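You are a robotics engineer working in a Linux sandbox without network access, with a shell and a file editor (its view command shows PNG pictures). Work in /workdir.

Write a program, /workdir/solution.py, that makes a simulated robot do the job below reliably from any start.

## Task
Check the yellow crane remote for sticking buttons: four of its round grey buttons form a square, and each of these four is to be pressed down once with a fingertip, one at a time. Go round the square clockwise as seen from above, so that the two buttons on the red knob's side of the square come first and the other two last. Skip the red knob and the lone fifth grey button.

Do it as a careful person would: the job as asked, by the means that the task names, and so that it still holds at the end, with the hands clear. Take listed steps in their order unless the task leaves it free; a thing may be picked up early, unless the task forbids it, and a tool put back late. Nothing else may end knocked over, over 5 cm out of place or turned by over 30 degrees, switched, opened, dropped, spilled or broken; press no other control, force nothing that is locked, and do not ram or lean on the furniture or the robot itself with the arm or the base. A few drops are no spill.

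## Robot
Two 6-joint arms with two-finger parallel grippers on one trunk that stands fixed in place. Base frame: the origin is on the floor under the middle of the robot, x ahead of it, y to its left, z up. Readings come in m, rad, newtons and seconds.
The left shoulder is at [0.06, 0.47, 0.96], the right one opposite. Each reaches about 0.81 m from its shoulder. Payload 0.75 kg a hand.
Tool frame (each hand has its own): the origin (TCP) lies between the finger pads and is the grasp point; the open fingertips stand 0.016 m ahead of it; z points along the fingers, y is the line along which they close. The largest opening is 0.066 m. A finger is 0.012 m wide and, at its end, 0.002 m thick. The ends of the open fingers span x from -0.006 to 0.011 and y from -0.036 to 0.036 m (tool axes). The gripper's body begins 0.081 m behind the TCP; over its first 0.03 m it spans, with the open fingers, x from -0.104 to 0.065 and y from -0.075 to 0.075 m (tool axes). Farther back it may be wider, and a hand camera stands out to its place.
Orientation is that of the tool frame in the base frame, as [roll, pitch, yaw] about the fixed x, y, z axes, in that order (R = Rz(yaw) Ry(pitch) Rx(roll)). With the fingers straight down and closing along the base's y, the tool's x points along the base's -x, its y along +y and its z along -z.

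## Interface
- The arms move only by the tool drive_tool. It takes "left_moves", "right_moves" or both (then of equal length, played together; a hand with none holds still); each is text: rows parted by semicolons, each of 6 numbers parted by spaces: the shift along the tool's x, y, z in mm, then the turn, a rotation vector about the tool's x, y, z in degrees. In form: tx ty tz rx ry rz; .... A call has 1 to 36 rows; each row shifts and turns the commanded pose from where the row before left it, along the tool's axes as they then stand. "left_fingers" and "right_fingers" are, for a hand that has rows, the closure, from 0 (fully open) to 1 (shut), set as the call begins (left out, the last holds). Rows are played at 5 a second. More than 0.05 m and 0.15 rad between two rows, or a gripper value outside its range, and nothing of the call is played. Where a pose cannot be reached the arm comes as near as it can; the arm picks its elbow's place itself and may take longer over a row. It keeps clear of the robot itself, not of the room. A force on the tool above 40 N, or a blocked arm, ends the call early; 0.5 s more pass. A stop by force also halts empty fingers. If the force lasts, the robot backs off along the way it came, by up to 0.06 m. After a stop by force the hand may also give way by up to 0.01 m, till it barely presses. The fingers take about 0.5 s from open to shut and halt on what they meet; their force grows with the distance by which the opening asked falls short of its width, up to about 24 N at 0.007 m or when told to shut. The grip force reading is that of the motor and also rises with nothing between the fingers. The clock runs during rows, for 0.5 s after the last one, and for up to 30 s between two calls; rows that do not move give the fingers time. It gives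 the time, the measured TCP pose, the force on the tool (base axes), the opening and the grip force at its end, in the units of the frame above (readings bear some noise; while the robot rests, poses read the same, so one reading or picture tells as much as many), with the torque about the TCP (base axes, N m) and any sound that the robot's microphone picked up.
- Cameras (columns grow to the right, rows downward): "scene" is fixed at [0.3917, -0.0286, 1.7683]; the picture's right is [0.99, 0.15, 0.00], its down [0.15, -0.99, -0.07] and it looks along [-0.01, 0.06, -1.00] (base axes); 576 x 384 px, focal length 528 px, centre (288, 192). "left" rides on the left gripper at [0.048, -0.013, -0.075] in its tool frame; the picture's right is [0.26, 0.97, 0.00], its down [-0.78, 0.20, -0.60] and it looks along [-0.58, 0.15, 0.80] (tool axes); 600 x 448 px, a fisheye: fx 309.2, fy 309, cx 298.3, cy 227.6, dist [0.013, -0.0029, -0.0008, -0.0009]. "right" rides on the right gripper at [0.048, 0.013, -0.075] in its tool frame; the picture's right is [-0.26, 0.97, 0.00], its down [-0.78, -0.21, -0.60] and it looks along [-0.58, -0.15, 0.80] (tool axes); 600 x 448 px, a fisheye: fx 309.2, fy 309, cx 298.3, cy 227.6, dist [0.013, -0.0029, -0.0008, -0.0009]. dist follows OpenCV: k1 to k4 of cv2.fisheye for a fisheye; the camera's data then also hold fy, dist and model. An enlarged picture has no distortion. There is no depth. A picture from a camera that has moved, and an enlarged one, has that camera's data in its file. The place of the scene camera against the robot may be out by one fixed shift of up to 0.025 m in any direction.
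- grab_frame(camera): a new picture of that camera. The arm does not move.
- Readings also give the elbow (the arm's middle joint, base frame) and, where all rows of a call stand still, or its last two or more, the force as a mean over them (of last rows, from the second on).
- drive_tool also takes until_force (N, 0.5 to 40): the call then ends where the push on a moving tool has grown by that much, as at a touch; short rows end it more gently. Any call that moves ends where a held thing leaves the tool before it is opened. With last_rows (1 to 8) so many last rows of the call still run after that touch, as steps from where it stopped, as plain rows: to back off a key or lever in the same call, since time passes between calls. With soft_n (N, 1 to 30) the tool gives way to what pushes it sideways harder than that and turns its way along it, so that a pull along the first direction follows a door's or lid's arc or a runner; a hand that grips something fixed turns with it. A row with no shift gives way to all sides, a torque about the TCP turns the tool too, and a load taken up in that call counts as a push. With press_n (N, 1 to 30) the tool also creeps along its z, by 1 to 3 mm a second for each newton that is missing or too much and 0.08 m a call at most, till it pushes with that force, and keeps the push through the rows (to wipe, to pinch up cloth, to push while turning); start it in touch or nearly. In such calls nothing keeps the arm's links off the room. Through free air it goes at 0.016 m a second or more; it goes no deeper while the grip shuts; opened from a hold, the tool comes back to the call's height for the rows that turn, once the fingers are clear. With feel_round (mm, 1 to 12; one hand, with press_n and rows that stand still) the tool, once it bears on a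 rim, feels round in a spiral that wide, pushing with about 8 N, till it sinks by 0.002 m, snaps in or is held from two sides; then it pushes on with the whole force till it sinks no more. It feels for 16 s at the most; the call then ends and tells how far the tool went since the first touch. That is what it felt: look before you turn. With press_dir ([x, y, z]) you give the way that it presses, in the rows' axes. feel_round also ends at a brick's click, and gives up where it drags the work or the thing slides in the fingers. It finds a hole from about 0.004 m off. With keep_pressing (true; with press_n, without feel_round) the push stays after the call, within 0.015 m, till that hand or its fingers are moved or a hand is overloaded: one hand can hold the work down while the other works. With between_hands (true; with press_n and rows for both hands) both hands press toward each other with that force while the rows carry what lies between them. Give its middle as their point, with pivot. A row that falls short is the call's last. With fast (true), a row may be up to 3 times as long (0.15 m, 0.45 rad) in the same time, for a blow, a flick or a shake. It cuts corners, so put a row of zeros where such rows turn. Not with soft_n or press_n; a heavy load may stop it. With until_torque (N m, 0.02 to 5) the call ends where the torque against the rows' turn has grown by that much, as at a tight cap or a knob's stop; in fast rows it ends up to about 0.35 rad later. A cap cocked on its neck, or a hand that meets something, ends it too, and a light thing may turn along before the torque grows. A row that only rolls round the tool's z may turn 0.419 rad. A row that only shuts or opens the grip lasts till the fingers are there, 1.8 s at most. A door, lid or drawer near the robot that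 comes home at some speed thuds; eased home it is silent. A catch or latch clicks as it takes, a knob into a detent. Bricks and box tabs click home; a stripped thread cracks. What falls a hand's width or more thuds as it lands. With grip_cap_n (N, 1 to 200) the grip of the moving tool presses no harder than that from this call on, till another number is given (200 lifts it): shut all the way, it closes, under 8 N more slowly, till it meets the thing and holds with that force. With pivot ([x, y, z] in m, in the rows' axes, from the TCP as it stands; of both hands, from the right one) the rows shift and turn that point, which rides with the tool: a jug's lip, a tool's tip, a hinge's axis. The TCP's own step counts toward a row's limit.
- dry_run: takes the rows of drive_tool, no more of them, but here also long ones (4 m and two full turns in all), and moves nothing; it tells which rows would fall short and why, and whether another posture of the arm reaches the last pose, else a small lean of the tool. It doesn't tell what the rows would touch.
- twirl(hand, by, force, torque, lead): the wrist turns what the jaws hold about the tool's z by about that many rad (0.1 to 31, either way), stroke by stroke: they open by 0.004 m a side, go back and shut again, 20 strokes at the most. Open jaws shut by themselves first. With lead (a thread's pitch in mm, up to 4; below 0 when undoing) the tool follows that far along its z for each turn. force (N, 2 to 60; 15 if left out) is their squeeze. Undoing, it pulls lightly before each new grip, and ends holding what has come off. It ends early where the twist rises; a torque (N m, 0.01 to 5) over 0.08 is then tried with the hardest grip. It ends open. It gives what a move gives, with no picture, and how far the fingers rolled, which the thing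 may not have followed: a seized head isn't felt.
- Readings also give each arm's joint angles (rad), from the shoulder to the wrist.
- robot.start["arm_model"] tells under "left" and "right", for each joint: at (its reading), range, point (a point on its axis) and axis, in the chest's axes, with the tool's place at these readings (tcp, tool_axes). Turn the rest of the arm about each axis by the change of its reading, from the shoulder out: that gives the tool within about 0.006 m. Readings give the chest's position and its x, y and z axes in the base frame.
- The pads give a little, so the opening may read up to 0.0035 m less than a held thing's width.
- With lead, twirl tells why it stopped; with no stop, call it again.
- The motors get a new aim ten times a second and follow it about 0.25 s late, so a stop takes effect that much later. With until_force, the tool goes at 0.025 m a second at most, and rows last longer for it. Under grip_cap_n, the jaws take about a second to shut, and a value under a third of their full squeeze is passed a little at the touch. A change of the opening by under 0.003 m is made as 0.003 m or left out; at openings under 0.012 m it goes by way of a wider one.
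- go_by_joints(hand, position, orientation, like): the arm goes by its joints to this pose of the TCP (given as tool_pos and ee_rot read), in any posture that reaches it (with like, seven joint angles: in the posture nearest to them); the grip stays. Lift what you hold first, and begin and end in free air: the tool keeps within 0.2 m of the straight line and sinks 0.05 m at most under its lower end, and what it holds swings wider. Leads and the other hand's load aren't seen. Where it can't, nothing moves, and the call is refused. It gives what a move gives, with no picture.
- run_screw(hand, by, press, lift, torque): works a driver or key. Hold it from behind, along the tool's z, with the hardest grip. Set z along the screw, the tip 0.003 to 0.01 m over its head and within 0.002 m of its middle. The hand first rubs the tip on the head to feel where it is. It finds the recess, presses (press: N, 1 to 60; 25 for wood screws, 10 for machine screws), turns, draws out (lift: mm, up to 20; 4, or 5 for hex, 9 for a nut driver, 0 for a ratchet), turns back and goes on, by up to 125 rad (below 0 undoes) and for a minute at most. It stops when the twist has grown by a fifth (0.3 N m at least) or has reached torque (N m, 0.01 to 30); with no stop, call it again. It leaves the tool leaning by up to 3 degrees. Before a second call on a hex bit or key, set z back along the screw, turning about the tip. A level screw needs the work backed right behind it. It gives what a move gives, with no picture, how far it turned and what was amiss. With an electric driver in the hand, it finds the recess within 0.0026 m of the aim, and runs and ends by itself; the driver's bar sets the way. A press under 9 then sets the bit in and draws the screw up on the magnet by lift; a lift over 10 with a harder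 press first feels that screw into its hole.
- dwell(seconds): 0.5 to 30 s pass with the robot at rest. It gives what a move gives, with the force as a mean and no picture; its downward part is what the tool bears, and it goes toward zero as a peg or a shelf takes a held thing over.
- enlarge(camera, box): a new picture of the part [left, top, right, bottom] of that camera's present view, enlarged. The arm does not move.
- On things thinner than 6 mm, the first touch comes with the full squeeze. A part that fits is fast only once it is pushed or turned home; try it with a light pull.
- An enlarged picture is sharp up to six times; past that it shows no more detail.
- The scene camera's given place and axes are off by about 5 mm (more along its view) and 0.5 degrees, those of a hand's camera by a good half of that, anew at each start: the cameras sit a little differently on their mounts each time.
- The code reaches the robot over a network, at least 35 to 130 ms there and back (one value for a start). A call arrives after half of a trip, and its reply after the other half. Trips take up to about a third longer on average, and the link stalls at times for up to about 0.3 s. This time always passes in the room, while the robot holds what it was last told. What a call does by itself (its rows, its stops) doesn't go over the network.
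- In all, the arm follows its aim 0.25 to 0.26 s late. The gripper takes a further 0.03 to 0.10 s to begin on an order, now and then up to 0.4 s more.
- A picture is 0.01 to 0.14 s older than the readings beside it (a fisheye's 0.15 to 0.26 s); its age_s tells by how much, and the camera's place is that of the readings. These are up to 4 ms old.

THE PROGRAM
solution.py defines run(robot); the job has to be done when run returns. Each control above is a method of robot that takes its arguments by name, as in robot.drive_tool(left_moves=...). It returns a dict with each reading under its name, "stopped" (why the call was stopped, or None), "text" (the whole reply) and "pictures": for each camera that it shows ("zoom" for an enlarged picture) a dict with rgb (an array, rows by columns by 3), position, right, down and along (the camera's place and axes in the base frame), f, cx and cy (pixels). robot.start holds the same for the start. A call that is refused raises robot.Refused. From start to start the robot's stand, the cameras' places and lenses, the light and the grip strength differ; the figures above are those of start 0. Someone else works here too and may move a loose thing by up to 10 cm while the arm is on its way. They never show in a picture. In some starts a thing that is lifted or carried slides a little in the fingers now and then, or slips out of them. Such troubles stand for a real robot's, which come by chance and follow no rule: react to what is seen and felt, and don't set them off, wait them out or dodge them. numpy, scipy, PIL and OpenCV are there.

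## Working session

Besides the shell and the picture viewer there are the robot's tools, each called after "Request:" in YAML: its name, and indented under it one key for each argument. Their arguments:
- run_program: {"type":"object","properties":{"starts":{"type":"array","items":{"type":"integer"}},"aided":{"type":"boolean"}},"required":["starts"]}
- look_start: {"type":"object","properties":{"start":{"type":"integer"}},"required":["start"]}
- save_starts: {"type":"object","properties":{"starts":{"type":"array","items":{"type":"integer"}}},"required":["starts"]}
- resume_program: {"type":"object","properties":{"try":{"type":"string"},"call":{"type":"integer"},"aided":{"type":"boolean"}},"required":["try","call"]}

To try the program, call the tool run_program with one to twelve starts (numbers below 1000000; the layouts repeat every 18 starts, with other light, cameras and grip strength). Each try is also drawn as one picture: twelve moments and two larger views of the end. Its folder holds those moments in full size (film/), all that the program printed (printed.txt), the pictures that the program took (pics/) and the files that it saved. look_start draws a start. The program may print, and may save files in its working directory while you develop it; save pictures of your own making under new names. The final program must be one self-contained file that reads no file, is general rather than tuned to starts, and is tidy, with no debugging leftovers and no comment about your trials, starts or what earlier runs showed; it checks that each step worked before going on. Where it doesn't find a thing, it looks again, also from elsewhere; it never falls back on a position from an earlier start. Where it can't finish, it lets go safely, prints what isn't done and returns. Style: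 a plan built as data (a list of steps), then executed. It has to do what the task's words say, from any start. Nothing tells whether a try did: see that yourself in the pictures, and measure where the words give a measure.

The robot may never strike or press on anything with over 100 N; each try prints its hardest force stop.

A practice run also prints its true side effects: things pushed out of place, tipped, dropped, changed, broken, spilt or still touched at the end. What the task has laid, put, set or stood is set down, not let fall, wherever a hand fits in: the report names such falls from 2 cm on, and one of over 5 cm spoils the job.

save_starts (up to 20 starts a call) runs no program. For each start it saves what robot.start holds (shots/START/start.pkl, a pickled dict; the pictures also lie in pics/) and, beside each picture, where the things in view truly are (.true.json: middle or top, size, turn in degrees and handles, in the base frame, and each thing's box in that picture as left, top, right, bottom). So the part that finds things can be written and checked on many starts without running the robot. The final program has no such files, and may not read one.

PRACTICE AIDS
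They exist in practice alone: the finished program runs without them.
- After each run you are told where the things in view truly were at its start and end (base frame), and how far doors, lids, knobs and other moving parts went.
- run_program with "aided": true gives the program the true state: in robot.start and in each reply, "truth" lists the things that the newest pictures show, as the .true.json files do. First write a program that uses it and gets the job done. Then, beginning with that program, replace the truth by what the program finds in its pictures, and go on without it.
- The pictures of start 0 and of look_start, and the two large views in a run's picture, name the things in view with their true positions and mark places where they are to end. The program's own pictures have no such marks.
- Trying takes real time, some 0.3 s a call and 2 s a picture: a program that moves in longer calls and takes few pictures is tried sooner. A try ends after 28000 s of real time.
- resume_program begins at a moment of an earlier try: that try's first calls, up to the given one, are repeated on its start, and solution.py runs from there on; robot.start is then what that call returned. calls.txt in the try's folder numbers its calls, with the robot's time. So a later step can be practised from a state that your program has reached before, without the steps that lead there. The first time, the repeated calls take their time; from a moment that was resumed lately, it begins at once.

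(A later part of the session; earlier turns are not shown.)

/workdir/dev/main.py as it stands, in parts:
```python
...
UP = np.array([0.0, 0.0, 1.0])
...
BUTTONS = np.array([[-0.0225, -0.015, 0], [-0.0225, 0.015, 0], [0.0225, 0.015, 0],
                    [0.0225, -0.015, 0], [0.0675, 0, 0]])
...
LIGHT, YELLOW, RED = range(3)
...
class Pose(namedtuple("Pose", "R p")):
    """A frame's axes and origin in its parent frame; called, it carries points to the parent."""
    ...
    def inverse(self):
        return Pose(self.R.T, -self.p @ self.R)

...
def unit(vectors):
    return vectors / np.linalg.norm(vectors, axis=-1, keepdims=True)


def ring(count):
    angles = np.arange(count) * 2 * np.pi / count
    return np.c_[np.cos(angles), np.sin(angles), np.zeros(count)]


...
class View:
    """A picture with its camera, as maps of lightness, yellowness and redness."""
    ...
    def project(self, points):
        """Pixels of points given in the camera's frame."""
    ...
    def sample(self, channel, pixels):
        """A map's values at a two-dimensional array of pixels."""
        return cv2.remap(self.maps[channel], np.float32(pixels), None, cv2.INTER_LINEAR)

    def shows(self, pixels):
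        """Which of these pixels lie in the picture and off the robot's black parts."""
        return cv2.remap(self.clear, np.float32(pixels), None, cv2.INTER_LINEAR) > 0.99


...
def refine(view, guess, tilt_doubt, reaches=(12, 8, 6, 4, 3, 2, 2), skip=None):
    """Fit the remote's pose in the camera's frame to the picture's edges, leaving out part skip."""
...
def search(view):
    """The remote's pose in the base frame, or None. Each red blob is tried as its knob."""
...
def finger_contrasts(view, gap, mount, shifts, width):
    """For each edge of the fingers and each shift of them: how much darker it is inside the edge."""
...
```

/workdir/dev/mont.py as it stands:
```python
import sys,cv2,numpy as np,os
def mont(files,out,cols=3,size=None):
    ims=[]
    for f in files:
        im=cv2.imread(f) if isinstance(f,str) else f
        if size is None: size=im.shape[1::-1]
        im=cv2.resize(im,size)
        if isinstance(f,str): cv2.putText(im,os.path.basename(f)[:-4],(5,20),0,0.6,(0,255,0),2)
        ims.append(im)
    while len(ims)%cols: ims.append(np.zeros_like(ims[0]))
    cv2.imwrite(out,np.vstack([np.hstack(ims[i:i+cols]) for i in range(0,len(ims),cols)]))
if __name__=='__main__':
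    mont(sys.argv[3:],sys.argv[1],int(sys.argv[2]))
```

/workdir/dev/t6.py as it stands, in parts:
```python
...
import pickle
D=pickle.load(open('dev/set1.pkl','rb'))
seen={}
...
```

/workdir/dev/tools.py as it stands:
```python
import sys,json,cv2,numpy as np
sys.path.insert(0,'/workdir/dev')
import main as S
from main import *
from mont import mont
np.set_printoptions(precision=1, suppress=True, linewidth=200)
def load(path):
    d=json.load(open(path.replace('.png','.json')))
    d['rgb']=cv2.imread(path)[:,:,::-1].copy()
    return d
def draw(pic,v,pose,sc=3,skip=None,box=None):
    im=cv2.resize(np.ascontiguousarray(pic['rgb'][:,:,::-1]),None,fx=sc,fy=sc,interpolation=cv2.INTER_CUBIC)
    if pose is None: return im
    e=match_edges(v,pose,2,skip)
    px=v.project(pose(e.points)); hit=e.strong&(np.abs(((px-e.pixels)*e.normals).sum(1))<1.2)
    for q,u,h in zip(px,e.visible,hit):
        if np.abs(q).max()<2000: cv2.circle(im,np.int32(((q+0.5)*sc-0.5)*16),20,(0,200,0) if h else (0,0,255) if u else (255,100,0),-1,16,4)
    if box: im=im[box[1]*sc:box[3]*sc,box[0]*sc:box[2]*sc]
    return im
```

```bash
cd /workdir && for s in 6 14 10; do echo "--- $s"; awk '/    fit/{if(n++<1)print; next}{n=0; print}' runs/011_start$s/diag.txt | cut -c1-170 | sed -n 3,28p; done
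```

```text
--- 6
    lean 43
2 drive left t 2.6 pos [ 271.8  225.6 1155.2] F [  8.2 -13.    8.2] heard None stop None
3 drive right t 5.7 pos [ 406.1 -114.1 1117.1] F [12.1 14.2  8.1] heard None stop None
4 grab right up=-0.0 down=-0.0 right=-0.0 left=-0.0 horn=-0.0 remote [510.  12. 955.] -152.0
5 drive right t 7.9 pos [ 406.2 -114.5 1117.3] F [ 5.6  5.4 -2.2] heard None stop None
6 grab right up=-0.0 down=-0.0 right=-0.0 left=-0.0 horn=-0.0 remote [510.  12. 955.] -152.0
    tip None
7 grab right up=-0.0 down=-0.0 right=-0.0 left=-0.0 horn=-0.0 remote [510.  12. 955.] -152.0
    fit [ 6  5  7 11 10 11 35] [ 22  22  22  22  23  40 114] share 0.32 sound False moved [ 7.5  0.8 -4.9] [13.   5.2  1.3]
8 drive right t 10.6 pos [ 437.1  -82.4 1087.1] F [-12.  -11.2  -4.7] heard None stop None
9 drive right t 13.1 pos [ 437.1  -82.3 1087.1] F [0.7 0.6 0.2] heard None stop None
10 grab right up=-0.0 down=-0.0 right=-0.0 left=-0.0 horn=-0.0 remote [510.  12. 955.] -152.0
11 drive right t 15.3 pos [ 437.2  -82.3 1087.3] F [-2.8 -2.4 -1.7] heard None stop None
12 grab right up=-0.0 down=-0.0 right=-0.0 left=-0.0 horn=-0.0 remote [510.  12. 955.] -152.0
    tip None
13 grab right up=-0.0 down=-0.0 right=-0.0 left=-0.0 horn=-0.0 remote [510.  12. 955.] -152.0
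    fit [20  0  2 20 12  5 63] [ 22  22  22  22  22  40 124] share 0.45 sound False moved [-14.9  -3.6   1.8] [ 3.4  1.2 -2.2]
14 drive right t 19.1 pos [ 369.7 -151.8 1160.6] F [12.1 11.1  9.4] heard None stop None
15 drive right t 22.4 pos [ 370.3 -151.5 1161. ] F [-0.8  0.   0.2] heard None stop None
16 grab right up=-0.0 down=-0.0 right=-0.0 left=-0.0 horn=-0.0 remote [510.  12. 955.] -152.0
17 drive right t 24.6 pos [ 370.4 -152.  1160.6] F [ 1.3 -0.5  0.1] heard None stop None
18 grab right up=-0.0 down=-0.0 right=-0.0 left=-0.0 horn=-0.0 remote [510.  12. 955.] -152.0
    tip [ 1.3  2.8 -1.3]
19 grab right up=-0.0 down=-0.0 right=-0.0 left=-0.0 horn=-0.0 remote [510.  12. 955.] -152.0
    fit [ 21   6   0  14   2  35 110] [ 23  22  23  22  22  40 124] share 0.68 sound True moved [ 24.9   6.  -15.3] [ 0.8  0.8 -3.1]
    lean 44
--- 14
    lean 44
2 drive left t 2.5 pos [ 263.1  242.3 1155.6] F [  9.3 -11.    7.9] heard None stop None
3 drive right t 3.2 pos [ 285.   -51.4 1135. ] F [-3.6 -6.3 -3.1] heard None stop None
4 grab scene up=-0.0 down=-0.0 right=-0.0 left=-0.0 horn=-0.0 remote [460.  62. 955.] -152.0
    fit [ 29  29  33  30  37  27 124] [ 29  29  33  31  37  40 124] share 0.96 sound True moved [ 0.8 -0.3 -4.1] [0.1 0.2 0.4]
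    lean 45
5 drive right t 6.7 pos [ 347.3  -73.9 1129.5] F [ 9.7 15.1  7.1] heard None stop None
6 grab right up=-0.0 down=-0.0 right=-0.0 left=-0.0 horn=-0.0 remote [460.  62. 955.] -152.0
7 drive right t 8.7 pos [ 347.4  -74.6 1129.6] F [ 6.4 10.4  3. ] heard None stop None
8 grab right up=-0.0 down=-0.0 right=-0.0 left=-0.0 horn=-0.0 remote [460.  62. 955.] -152.0
    tip [-1.9 -0.3 -6.8]
9 grab right up=-0.0 down=-0.0 right=-0.0 left=-0.0 horn=-0.0 remote [460.  62. 955.] -152.0
    fit [ 22  12   4  18   2  31 105] [ 23  23  23  23  23  40 124] share 0.70 sound True moved [ 34.9  11.9 -25.9] [-1.2  0.1 -2.3]
    lean 45
10 drive right t 13.0 pos [ 437.9   31.4 1011.5] F [1.3 3.2 6.2] heard None stop None
11 grab right up=-0.0 down=-0.0 right=-0.0 left=-0.0 horn=-0.0 remote [460.  62. 955.] -152.0
    fit [14  7  8  9  0 10 50] [ 24  24  23  23   0  20 104] share 0.45 sound False moved [ 1.1 -4.7  1.3] [ 0.4 -0.5 -0.3]
12 grab scene up=-0.0 down=-0.0 right=-0.0 left=-0.0 horn=-0.0 remote [460.  62. 955.] -152.0
    fit [ 23  29  33  30  37  22 117] [ 29  29  33  31  37  40 124] share 0.90 sound True moved [ -3.   -3.2 -16.5] [0.1 0.2 0.4]
    lean 45
13 drive right t 16.7 pos [ 349.7  -72.7 1121.9] F [10.7 13.5  6.2] heard None stop None
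14 grab right up=-0.0 down=-0.0 right=-0.0 left=-0.0 horn=-0.0 remote [460.  62. 955.] -152.0
    fit [ 21  11   5  17   1  32 106] [ 23  23  23  23  23  40 124] share 0.69 sound True moved [ 28.4   9.1 -18.9] [-0.7  0.  -2.4]
    lean 45
15 drive right t 20.7 pos [ 438.5   32.5 1009.7] F [1.9 2.2 6.8] heard None stop None
16 grab right up=-0.0 down=-0.0 right=-0.0 left=-0.0 horn=-0.0 remote [460.  62. 955.] -152.0
--- 10
    lean 50
2 drive left t 2.5 pos [ 264.   242.5 1157. ] F [  8.4 -11.2   7. ] heard None stop None
3 drive right t 6.0 pos [ 336.2  -87.8 1127.4] F [ 7.3 13.   6.6] heard None stop None
4 grab right up=-0.0 down=-0.0 right=-0.0 left=-0.0 horn=-0.0 remote [460.  62. 955.] -152.0
5 drive right t 8.3 pos [ 337.2  -89.1 1127.2] F [ 9.2 10.1  3.8] heard None stop None
6 grab right up=-0.0 down=-0.0 right=-0.0 left=-0.0 horn=-0.0 remote [460.  62. 955.] -152.0
    tip [-2.2  3.5  0.4]
7 grab right up=-0.0 down=-0.0 right=-0.0 left=-0.0 horn=-0.0 remote [460.  62. 955.] -152.0
    fit [23 14  8 18  9 32 88] [ 23  23  22  23  23  40 124] share 0.69 sound True moved [ 18.6   5.1 -12.4] [ 2.1  3.1 -2.8]
    lean 43
8 drive right t 12.8 pos [ 437.7   23.2 1012.1] F [1.3 1.7 5.7] heard None stop None
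9 grab right up=-0.0 down=-0.0 right=-0.0 left=-0.0 horn=-0.0 remote [460.  62. 955.] -152.0
    fit [ 1  4  9  4  6  1 40] [ 20  23  23  23  11  19 106] share 0.29 sound False moved [-13.5  -1.2   2.7] [ 0.6  1.  -0.2]
10 grab scene up=-0.0 down=-0.0 right=-0.0 left=-0.0 horn=-0.0 remote [460.  62. 955.] -152.0
    fit [ 24  30  33  29  33  29 119] [ 29  30  33  30  33  40 124] share 0.93 sound True moved [ 0.5 -0.7 -5.1] [-0.   0.1  0.8]
    lean 50
11 drive right t 17.0 pos [ 339.8  -91.4 1124.6] F [ 9.8 10.7  5.4] heard None stop None
12 grab right up=-0.0 down=-0.0 right=-0.0 left=-0.0 horn=-0.0 remote [460.  62. 955.] -152.0
    fit [21 17 12 19 10 30 87] [ 23  23  22  23  23  40 124] share 0.71 sound True moved [ 18.4   5.4 -12. ] [ 2.3  3.  -2.9]
    lean 44
13 drive right t 21.1 pos [ 436.8   23.5 1012.4] F [ 1.2 -0.4  6.1] heard None stop None
14 grab right up=-0.0 down=-0.0 right=-0.0 left=-0.0 horn=-0.0 remote [460.  62. 955.] -152.0
    fit [ 4  8  9  8  9  2 41] [ 19  23  23  23  22  18 105] share 0.35 sound False moved [-15.2  -1.7   2.2] [ 0.1  0.4 -0.4]
15 grab scene up=-0.0 down=-0.0 right=-0.0 left=-0.0 horn=-0.0 remote [460.  62. 955.] -152.0
    fit [ 25  30  33  29  33  25 119] [ 29  30  33  30  33  40 124] share 0.92 sound True moved [ 0.2 -1.2 -6.2] [-0.   0.1  0.8]
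    lean 50
```

```bash
cd /workdir && awk '/    fit/{if(n++<1)print; next}{n=0; print}' runs/011_start6/diag.txt | cut -c1-150 | sed -n 29,36p; awk '/    fit/{if(n++<1)print; next}{n=0; print}' runs/011_start6/diag.txt | grep -E 'drive|miss' | cut -c1-100 | tail -22; echo; echo first hover corrections in left runs; for r in runs/008_start1 runs/009_start{2,3,4,5,7,8,9}; do grep -m1 -B1 'miss 0' $r/diag.txt | tr '\n' ' ' | sed 's/.*share/share/' ; echo; done
cat > dev/t7.py <<'EOF'
from tools import *
import glob,os,pickle
np.set_printoptions(precision=2, suppress=True, linewidth=200)
def pairs(run_):
    lines=[l for l in open(run_+'/diag.txt')]
    pics=[f for f in sorted(glob.glob(run_+'/pics/*.png')) if not os.path.basename(f).startswith('000')]
    k=0; out=[]
    for l in lines:
        if ' grab ' in l: k+=1
        if l.startswith('    tip'): out.append((pics[k-2],pics[k-1],l.strip()))
    return out
if __name__=='__main__':
  for run_ in sys.argv[1:]:
    s=int(run_.split('start')[1])
    if not os.path.exists(f'shots/{s}'): continue
    d=pickle.load(open(f'shots/{s}/start.pkl','rb'))
    for a,b,l in pairs(run_):
        side='left' if 'left' in a else 'right'
        mount=Pose(Rotation.from_euler('xyz',d[side+'_ee_rot']).as_matrix(),np.array(d[side+'_tool_pos'])).inverse()@View(d['pictures'][side]).camera
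        shots=[(View(load(a)),0.066),(View(load(b)),0.0)]
        shift=np.zeros(3)
        for span,count,width in ((0.015,25,2.5),(0.002,15,1.0)):
            shifts=shift+np.stack(np.meshgrid(*[np.linspace(-span,span,count)]*3),axis=-1).reshape(-1,3)
            c=np.array([c for shot in shots for c in finger_contrasts(*shot,mount,shifts,width)])
            best=np.argmax(c.mean(0)); shift=shifts[best]
        print(a[5:],shift*1000,c[:,best],'%.2f'%c[:,best].mean(),'NONE' if 'None' in l else '')
EOF
python3 dev/t7.py runs/008_start1 runs/009_start* runs/011_start*
```

```text
20 drive right t 29.3 pos [ 489.4  -20.2 1021.1] F [3.4 4.2 6.4] heard None stop None
21 grab right up=-0.0 down=-0.0 right=-0.0 left=-0.0 horn=-0.0 remote [510.  12. 955.] -152.0
    fit [16  9 10 16  0 18 61] [24 24 23 23  0 18 96] share 0.62 sound True moved [-0.4  3.2 -2. ] [ 0.9 -0.7  0. ]
    miss 0 [ 0.4 -2.2 31.8] corr [0. 0. 0.]
22 drive right t 31.1 pos [489.8 -19.6 998. ] F [3.6 4.  7.8] heard None stop None
23 grab right up=-0.0 down=-0.0 right=-0.0 left=-0.0 horn=-0.0 remote [510.  12. 955.] -152.0
    fit [ 0 12  3  0  0 11 33] [ 0 24  3  0  0 28 70] share 0.47 sound False moved [ 0.5 -0.5  0.4] [-0.1  0.  -0.3]
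24 grab scene up=-0.0 down=-0.0 right=-0.0 left=-0.0 horn=-0.0 remote [510.  12. 955.] -152.0
    miss 0 [ 2.6 -1.  31.6] corr [0. 0. 0.]
31 drive right t 44.5 pos [490.7 -18.1 997.6] F [3.6 4.1 6.7] heard None stop None
34 drive right t 49.0 pos [ 264.8 -237.9 1152.1] F [ 0.3  1.  -8.9] heard click stop None
36 drive right t 52.3 pos [ 405.1 -119.1 1131.7] F [1.4 2.8 7. ] heard None stop None
38 drive right t 56.1 pos [ 489.9  -18.9 1018.5] F [3.8 3.  7.6] heard None stop None
    miss 0 [ 1.9 -1.3 29. ] corr [0. 0. 0.]
40 drive right t 58.0 pos [489.8 -18.4 997.9] F [3.5 3.4 7.5] heard None stop None
43 drive right t 62.4 pos [ 265.6 -237.8 1151.4] F [-0.2 -0.1 -9.2] heard click stop None
45 drive right t 65.8 pos [ 403.7 -118.5 1137.1] F [0.8 2.7 8.4] heard None stop None
47 drive right t 69.7 pos [ 492.   -17.4 1019.8] F [3.  3.  7.1] heard None stop None
    miss 0 [ 4.5 -0.9 30.5] corr [0. 0. 0.]
49 drive right t 72.3 pos [ 486.4  -18.3 1017.3] F [3.7 3.3 7. ] heard None stop None
    miss 0 [-0.5  0.7 28.6] corr [-3.1 -0.8  0. ]
51 drive right t 74.1 pos [485.9 -18.  998.7] F [3.2 2.4 6.7] heard None stop None
54 drive right t 78.5 pos [ 266.6 -237.  1151.4] F [ 2.1  2.5 -4.9] heard click stop None
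56 drive right t 81.8 pos [ 405.5 -118.8 1134.2] F [0.  2.4 7.2] heard None stop None
58 drive right t 85.7 pos [ 491.6  -18.2 1019.8] F [3.7 2.3 6.3] heard None stop None
    miss 0 [ 3.7 -1.4 30.4] corr [0. 0. 0.]
60 drive right t 88.3 pos [ 486.8  -17.9 1018.7] F [4.1 3.1 6.7] heard None stop None
    miss 0 [-0.3  1.  29.7] corr [-2.8 -0.3  0. ]
62 drive right t 90.1 pos [486.6 -18.1 997.1] F [3.7 3.4 7.5] heard None stop None
64 drive right t 94.3 pos [ 265.6 -236.9 1152.2] F [ -2.   -0.9 -10.7] heard click stop None

first hover corrections in left runs
share 0.90 sound True moved [-0.5 -0.5  0.8] [-0.1 -0.2 -0. ]     miss 0 [ 1.4  0.9 29.2] corr [0. 0. 0.] 
share 0.91 sound True moved [-0.7  0.3 -0.5] [-0.4 -0.2  0.1]     miss 0 [ 2.2  1.2 31.3] corr [0. 0. 0.] 
share 0.87 sound True moved [2.5 0.3 0.2] [-0.1 -0.4  0.3]     miss 0 [-0.6  0.3 29.5] corr [0. 0. 0.] 
share 0.91 sound True moved [-4.7  0.2 -0.5] [-0.3 -0.  -0.4]     miss 0 [ 8.9 -1.2 28.7] corr [0. 0. 0.] 
share 0.90 sound True moved [0.3 0.7 0.8] [-0.3 -0.5  0.4]     miss 0 [-1.1  0.1 27.5] corr [0. 0. 0.] 
share 0.92 sound True moved [ 2.2  2.7 -2.1] [-0.3 -0.1  0.2]     miss 0 [-1.2 -3.5 30.8] corr [0. 0. 0.] 
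share 0.91 sound True moved [ 1.7 -1.8  1.9] [-0.6 -0.3  0.3]     miss 0 [ 0.   3.9 27.7] corr [0. 0. 0.] 
share 0.88 sound True moved [-1.6 -1.6  1.2] [-0.3 -0.4  0.2]     miss 0 [ 2.3  2.  28.7] corr [0. 0. 0.] 
008_start1/pics/005_left.png [-5.    1.54  1.25] [0.75 0.96 0.64 0.97 0.9  1.   0.53 1.  ] 0.84 
009_start2/pics/005_left.png [ 0.68 -1.54 -1.25] [0.53 1.   0.47 1.   0.99 1.   0.89 1.  ] 0.86 
009_start3/pics/005_left.png [-2.5  -0.29  1.93] [1.   1.   0.78 1.   0.88 1.   0.91 1.  ] 0.95 
009_start4/pics/011_left.png [ 1.25 -3.18 -0.57] [0.62 0.71 0.3  1.   0.62 1.   1.   1.  ] 0.78 
009_start5/pics/005_left.png [ 1.25 -0.29  6.25] [0.97 1.   0.99 1.   1.   1.   1.   1.  ] 0.99 
009_start6/pics/005_right.png [ 1.25  2.79 -1.25] [0.96 0.87 0.98 0.98 1.   1.   1.   0.99] 0.97 
009_start7/pics/005_left.png [-2.5  -2.79  2.5 ] [0.92 0.97 1.   1.   0.68 1.   1.   1.  ] 0.95 
009_start8/pics/005_left.png [ 0.29  0.29 -4.04] [0.8  0.99 0.98 0.93 0.98 1.   0.88 1.  ] 0.95 
009_start9/pics/005_left.png [ 0.29  2.5  -5.18] [ 0.75  1.    0.9   1.   -0.03  1.    0.85  1.  ] 0.81 NONE
009_start9/pics/012_left.png [ 0.57  2.21 -5.75] [0.87 1.   0.97 1.   0.68 1.   0.5  1.  ] 0.88 
011_start10/pics/005_right.png [-2.21  3.46  0.39] [1.   0.52 0.79 0.97 0.64 0.94 0.91 0.95] 0.84 
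011_start11/pics/005_right.png [-1.25  3.18 -0.39] [0.98 1.   0.82 0.83 1.   0.91 1.   0.99] 0.94 
011_start14/pics/006_right.png [-1.93 -0.29 -6.82] [1.   0.99 1.   1.   1.   0.75 1.   0.78] 0.94 
011_start6/pics/005_right.png [ 1.25  2.79 -0.96] [0.99 0.15 1.   0.98 1.   1.   1.   0.89] 0.88 NONE
011_start6/pics/012_right.png [ 0.96  2.5  -0.11] [1.   0.15 0.98 0.99 1.   0.97 1.   0.94] 0.88 NONE
011_start6/pics/019_right.png [ 1.25  2.79 -1.25] [1.   1.   1.   0.86 0.99 1.   1.   0.97] 0.98 
```

```bash
cd /workdir && ls runs/011_start6/pics | grep right.png | tr '\n' ' '; cat > dev/t8.py <<'EOF'
from tools import *
ims=[]
def chain(run_,names):
    W=None
    for f in names:
        p=load(f'runs/{run_}/pics/{f}_right.png'); v=View(p)
        if W is None: W=search(v); P=v.camera.inverse()@W; fit=refine(v,P,0.02,(2,))
        else:
            fit=refine(v,v.camera.inverse()@W,0.02); P=fit.pose; W=v.camera@P
        print(f,fit.hits,fit.visible)
        ims.append(draw(p,v,P,2,box=(130,0,470,230)))
chain('011_start6',['022','024','026'])
chain('011_start14',['011','013'])
chain('011_start10',['008','010'][:1])
cv2.imwrite('dev/a.png',np.vstack([np.hstack(ims[i:i+2]) for i in (0,2,4)]))
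EOF
ls runs/011_start14/pics | grep right.png | tr '\n' ' ';ls runs/011_start10/pics | grep right.png | tr '\n' ' '
```

```text
000_right.png 005_right.png 007_right.png 008_right.png 012_right.png 014_right.png 015_right.png 019_right.png 022_right.png 023_right.png 025_right.png 028_right.png 033_right.png 036_right.png 038_right.png 043_right.png 046_right.png 048_right.png 053_right.png 056_right.png 058_right.png 060_right.png 065_right.png 068_right.png 070_right.png 072_right.png 000_right.png 006_right.png 009_right.png 010_right.png 012_right.png 015_right.png 018_right.png 021_right.png 024_right.png 027_right.png 030_right.png 033_right.png 036_right.png 000_right.png 005_right.png 007_right.png 008_right.png 011_right.png 014_right.png 017_right.png 020_right.png 023_right.png 026_right.png 029_right.png 032_right.png 035_right.png 
```

```bash
cd /workdir && sed -i "s/\['022','024','026'\]/['023','025','028']/; s/\['011','013'\]/['010','012']/; s/\['008','010'\]\[:1\]/['008','011']/" dev/t8.py && sed -i "s/^cv2.imwrite.*/del ims[3]; cv2.imwrite('dev\/a.png',np.vstack([np.hstack(ims[i:i+2]) for i in (0,2,4)]))/" dev/t8.py && python3 dev/t8.py
```

```text
023 [ 21   5   0  14   1  36 110] [ 23  22  23  22  22  40 124]
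025 [16  9 10 16  0 18 61] [24 24 23 23  0 18 96]
028 [15 11  3  0  0 12 34] [24 24  3  0  0 28 72]
010 [ 22  12   3  18   2  31 104] [ 23  23  23  23  23  40 124]
012 [14  7  8  9  0 10 50] [ 24  24  23  23   0  20 104]
008 [23 15  8 18  9 32 88] [ 23  23  22  23  23  40 124]
011 [ 1  4  9  4  6  1 40] [ 20  23  23  23  11  19 106]
```

View /workdir/dev/a.png

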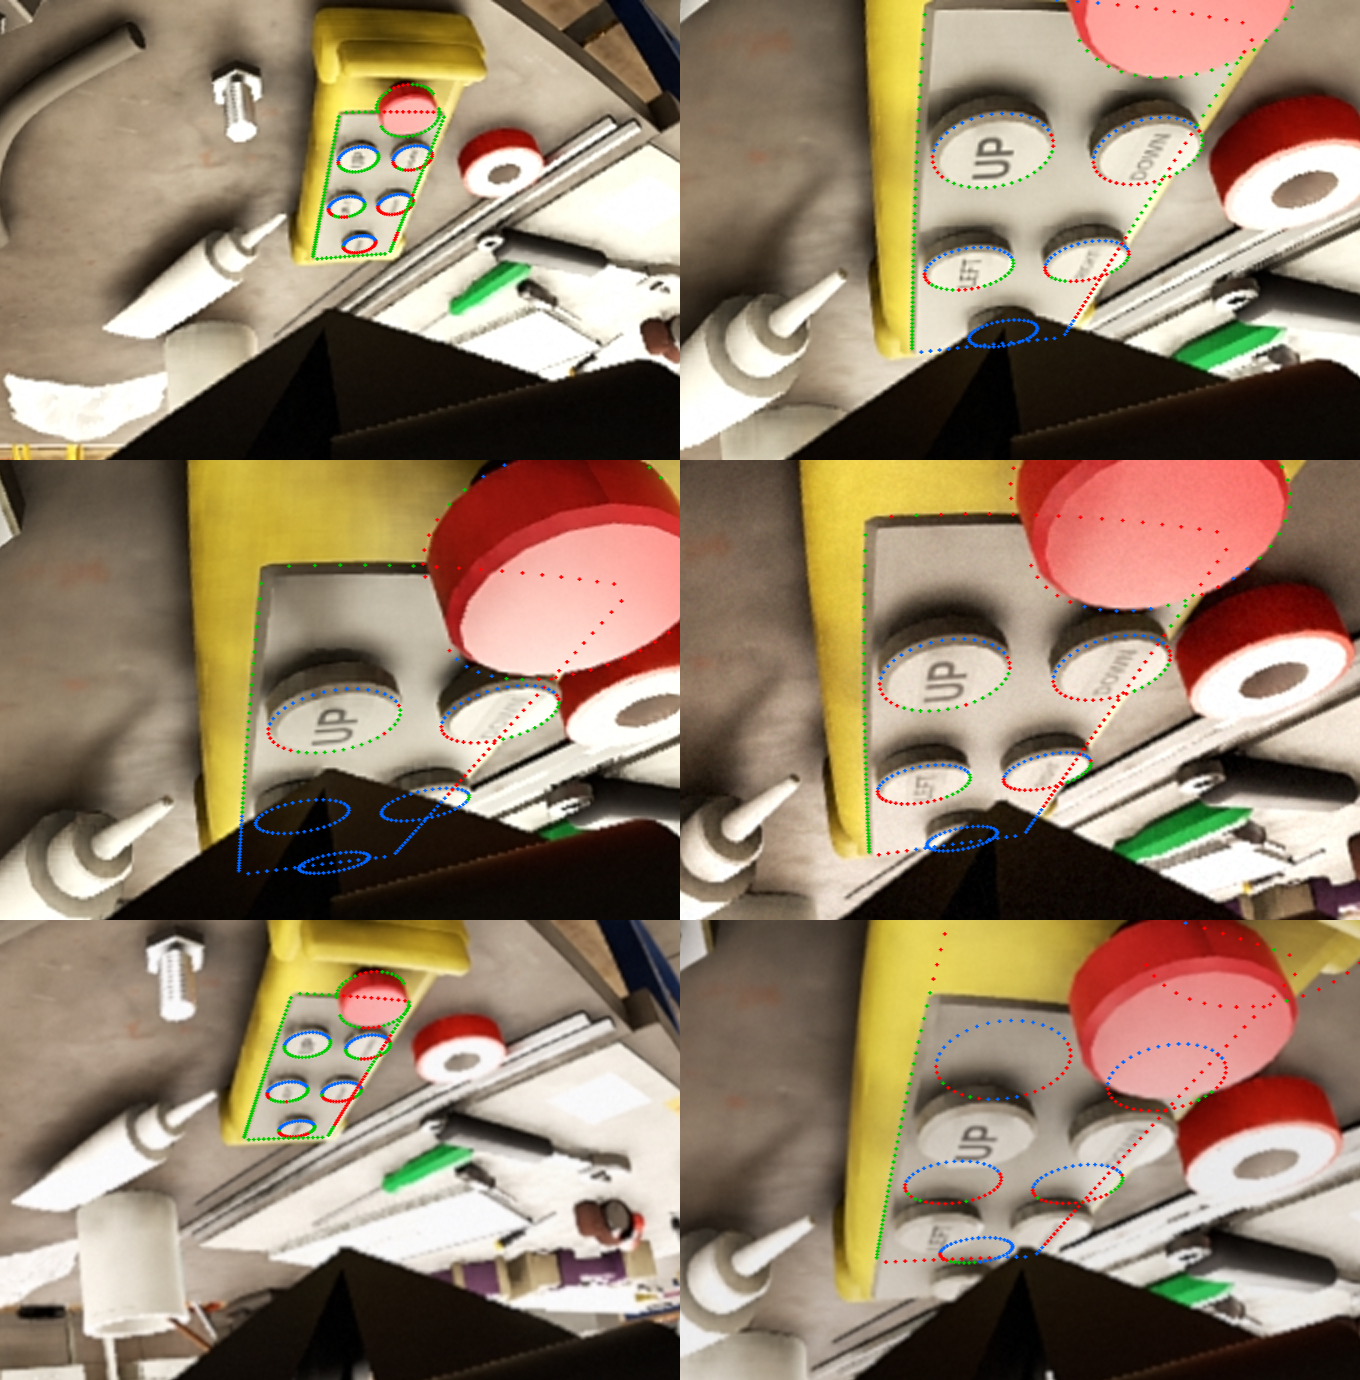

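```bash
cd /workdir && cat > dev/t9.py <<'EOF'
from tools import *
import pickle
D=[(f,Pose(*P)) for f,P in pickle.load(open('dev/set1.pkl','rb'))]
rs=np.arange(0.008,0.0125,0.0001); zs=np.arange(-0.003,0.0021,0.0001)
acc={k:np.zeros((len(zs),len(rs))) for k in ('near','side','far')}; cnt={k:0 for k in acc}
for f,P in D:
    cam=P.inverse().p
    if not 0.06<cam[2]<0.1: continue
    v=View(load(f))
    for b in BUTTONS:
        n=ring(40); facing=np.sum(unit(cam-b)*n,axis=1)
        pts=b+rs[None,:,None,None]*n[None,None]+zs[:,None,None,None]*UP
        px=v.project(P(pts)); t=v.project(P(pts+1e-4*np.cross(UP,n)))-px
        nn=unit(np.stack([-t[...,1],t[...,0]],-1))
        sh=px.shape[:-1]
        S_=lambda q:v.sample(LIGHT,q.reshape(-1,40,2)).reshape(sh)
        step=S_(px-0.6*nn)-S_(px+0.6*nn)
        ok=v.shows(px.reshape(-1,40,2)).all(0)
        for k,m in (('near',facing>0.25),('side',abs(facing)<=0.25),('far',facing<-0.25)):
            acc[k]+=np.clip(step[...,m&ok],-0.1,0.15).sum(-1); cnt[k]+=(m&ok).sum()
import matplotlib; matplotlib.use('Agg'); import matplotlib.pyplot as plt
fig,ax=plt.subplots(1,3,figsize=(14,5))
for a,k in zip(ax,acc):
    im=a.imshow(acc[k]/cnt[k],origin='lower',extent=[8,12.5,-3,2.1]); a.set_title(k); plt.colorbar(im)
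plt.savefig('dev/a.png',dpi=80)
EOF
python3 dev/t9.py
```

```text
Traceback (most recent call last):
  File "/workdir/dev/t9.py", line 21, in <module>
    import matplotlib; matplotlib.use('Agg'); import matplotlib.pyplot as plt
    ^^^^^^^^^^^^^^^^^
ModuleNotFoundError: No module named 'matplotlib'
```

View /workdir/dev/a.png

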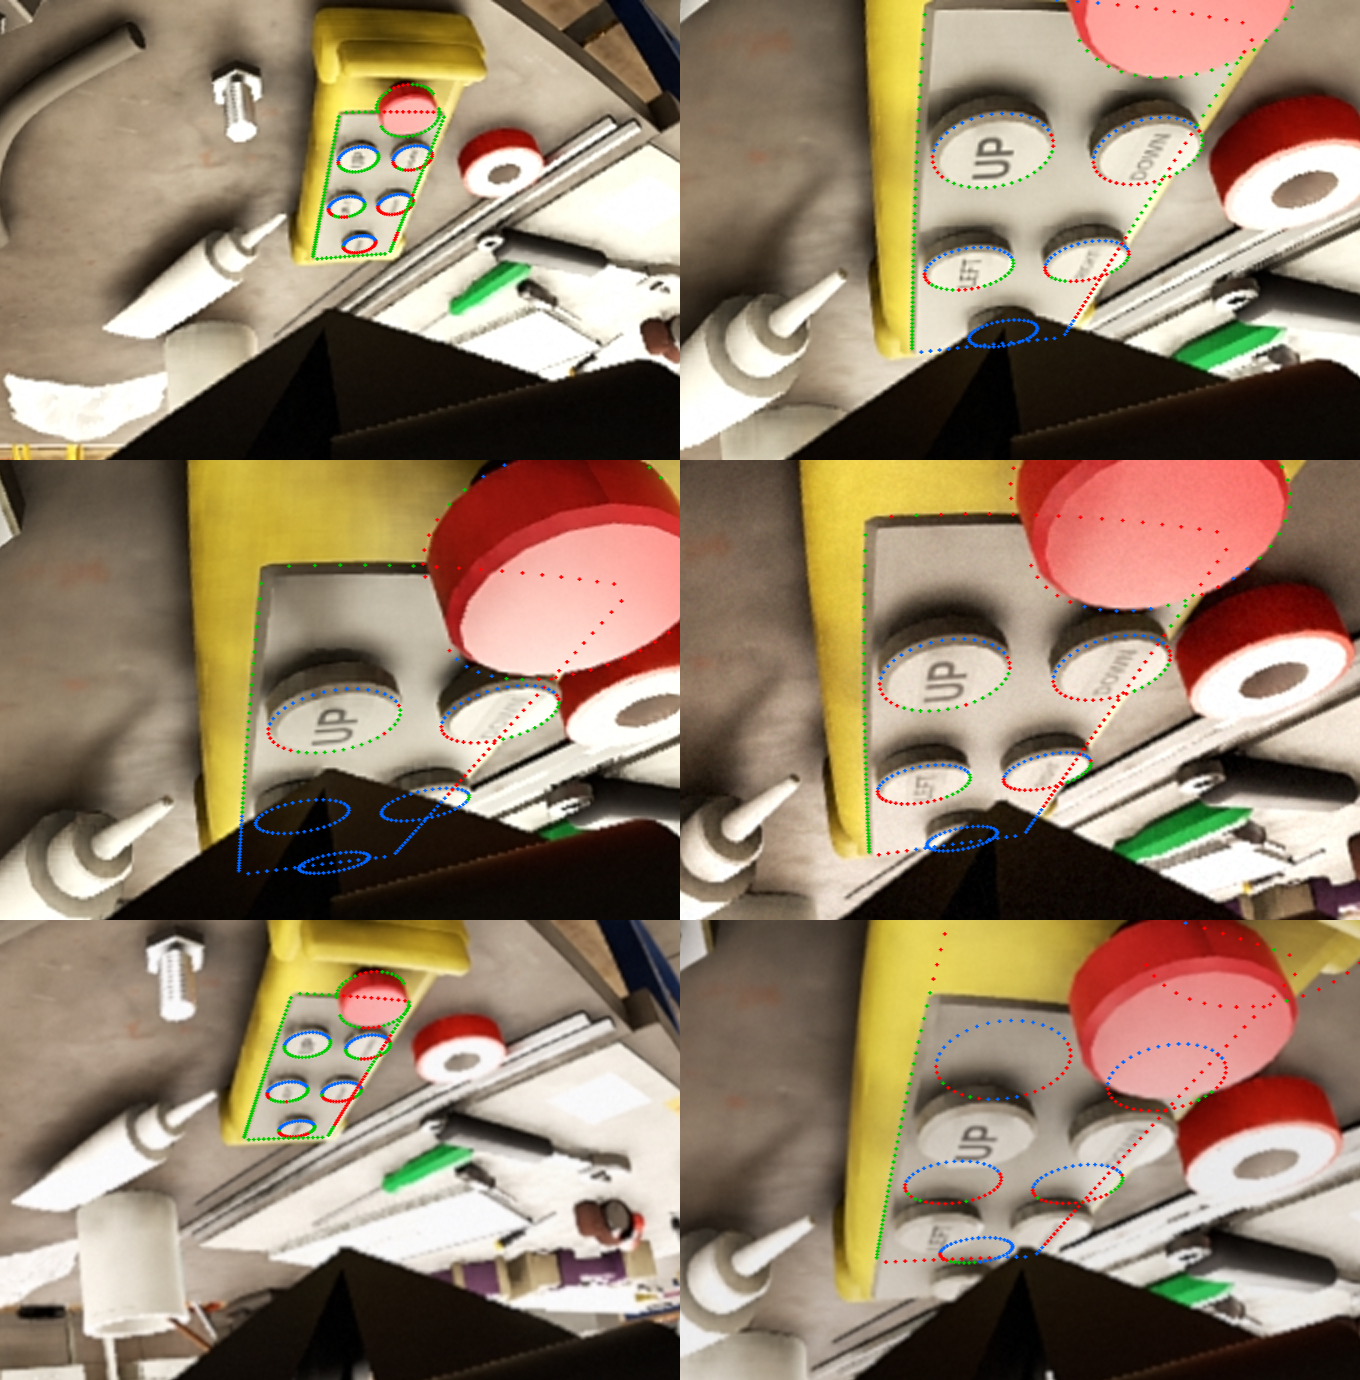

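```bash
cd /workdir && python3 - <<'EOF'
s=open('dev/t9.py').read()
s=s[:s.index('import matplotlib')]+'''
ims=[]
for k in acc:
    a=(acc[k]/cnt[k])[::-1]; print(k,a.max())
    im=cv2.resize(cv2.applyColorMap(np.uint8(np.clip(a/a.max(),0,1)*255),cv2.COLORMAP_JET),None,fx=8,fy=8,interpolation=0)
    for r in (9,10,11,12): x=int((r-8)*80+4); cv2.line(im,(x,0),(x,500),(255,255,255)); cv2.putText(im,str(r),(x,400),0,0.5,(255,255,255))
    for z in (-2,-1,0,1): y=int((2-z)*80+4); cv2.line(im,(0,y),(500,y),(255,255,255)); cv2.putText(im,str(z),(0,y),0,0.5,(255,255,255))
    ims.append(im)
cv2.imwrite('dev/a.png',np.hstack(ims))
'''
open('dev/t9.py','w').write(s)
EOF
python3 dev/t9.py
```

```text
near 0.1417224548164337
side 0.08663146777858372
far 0.09207211141771227
```

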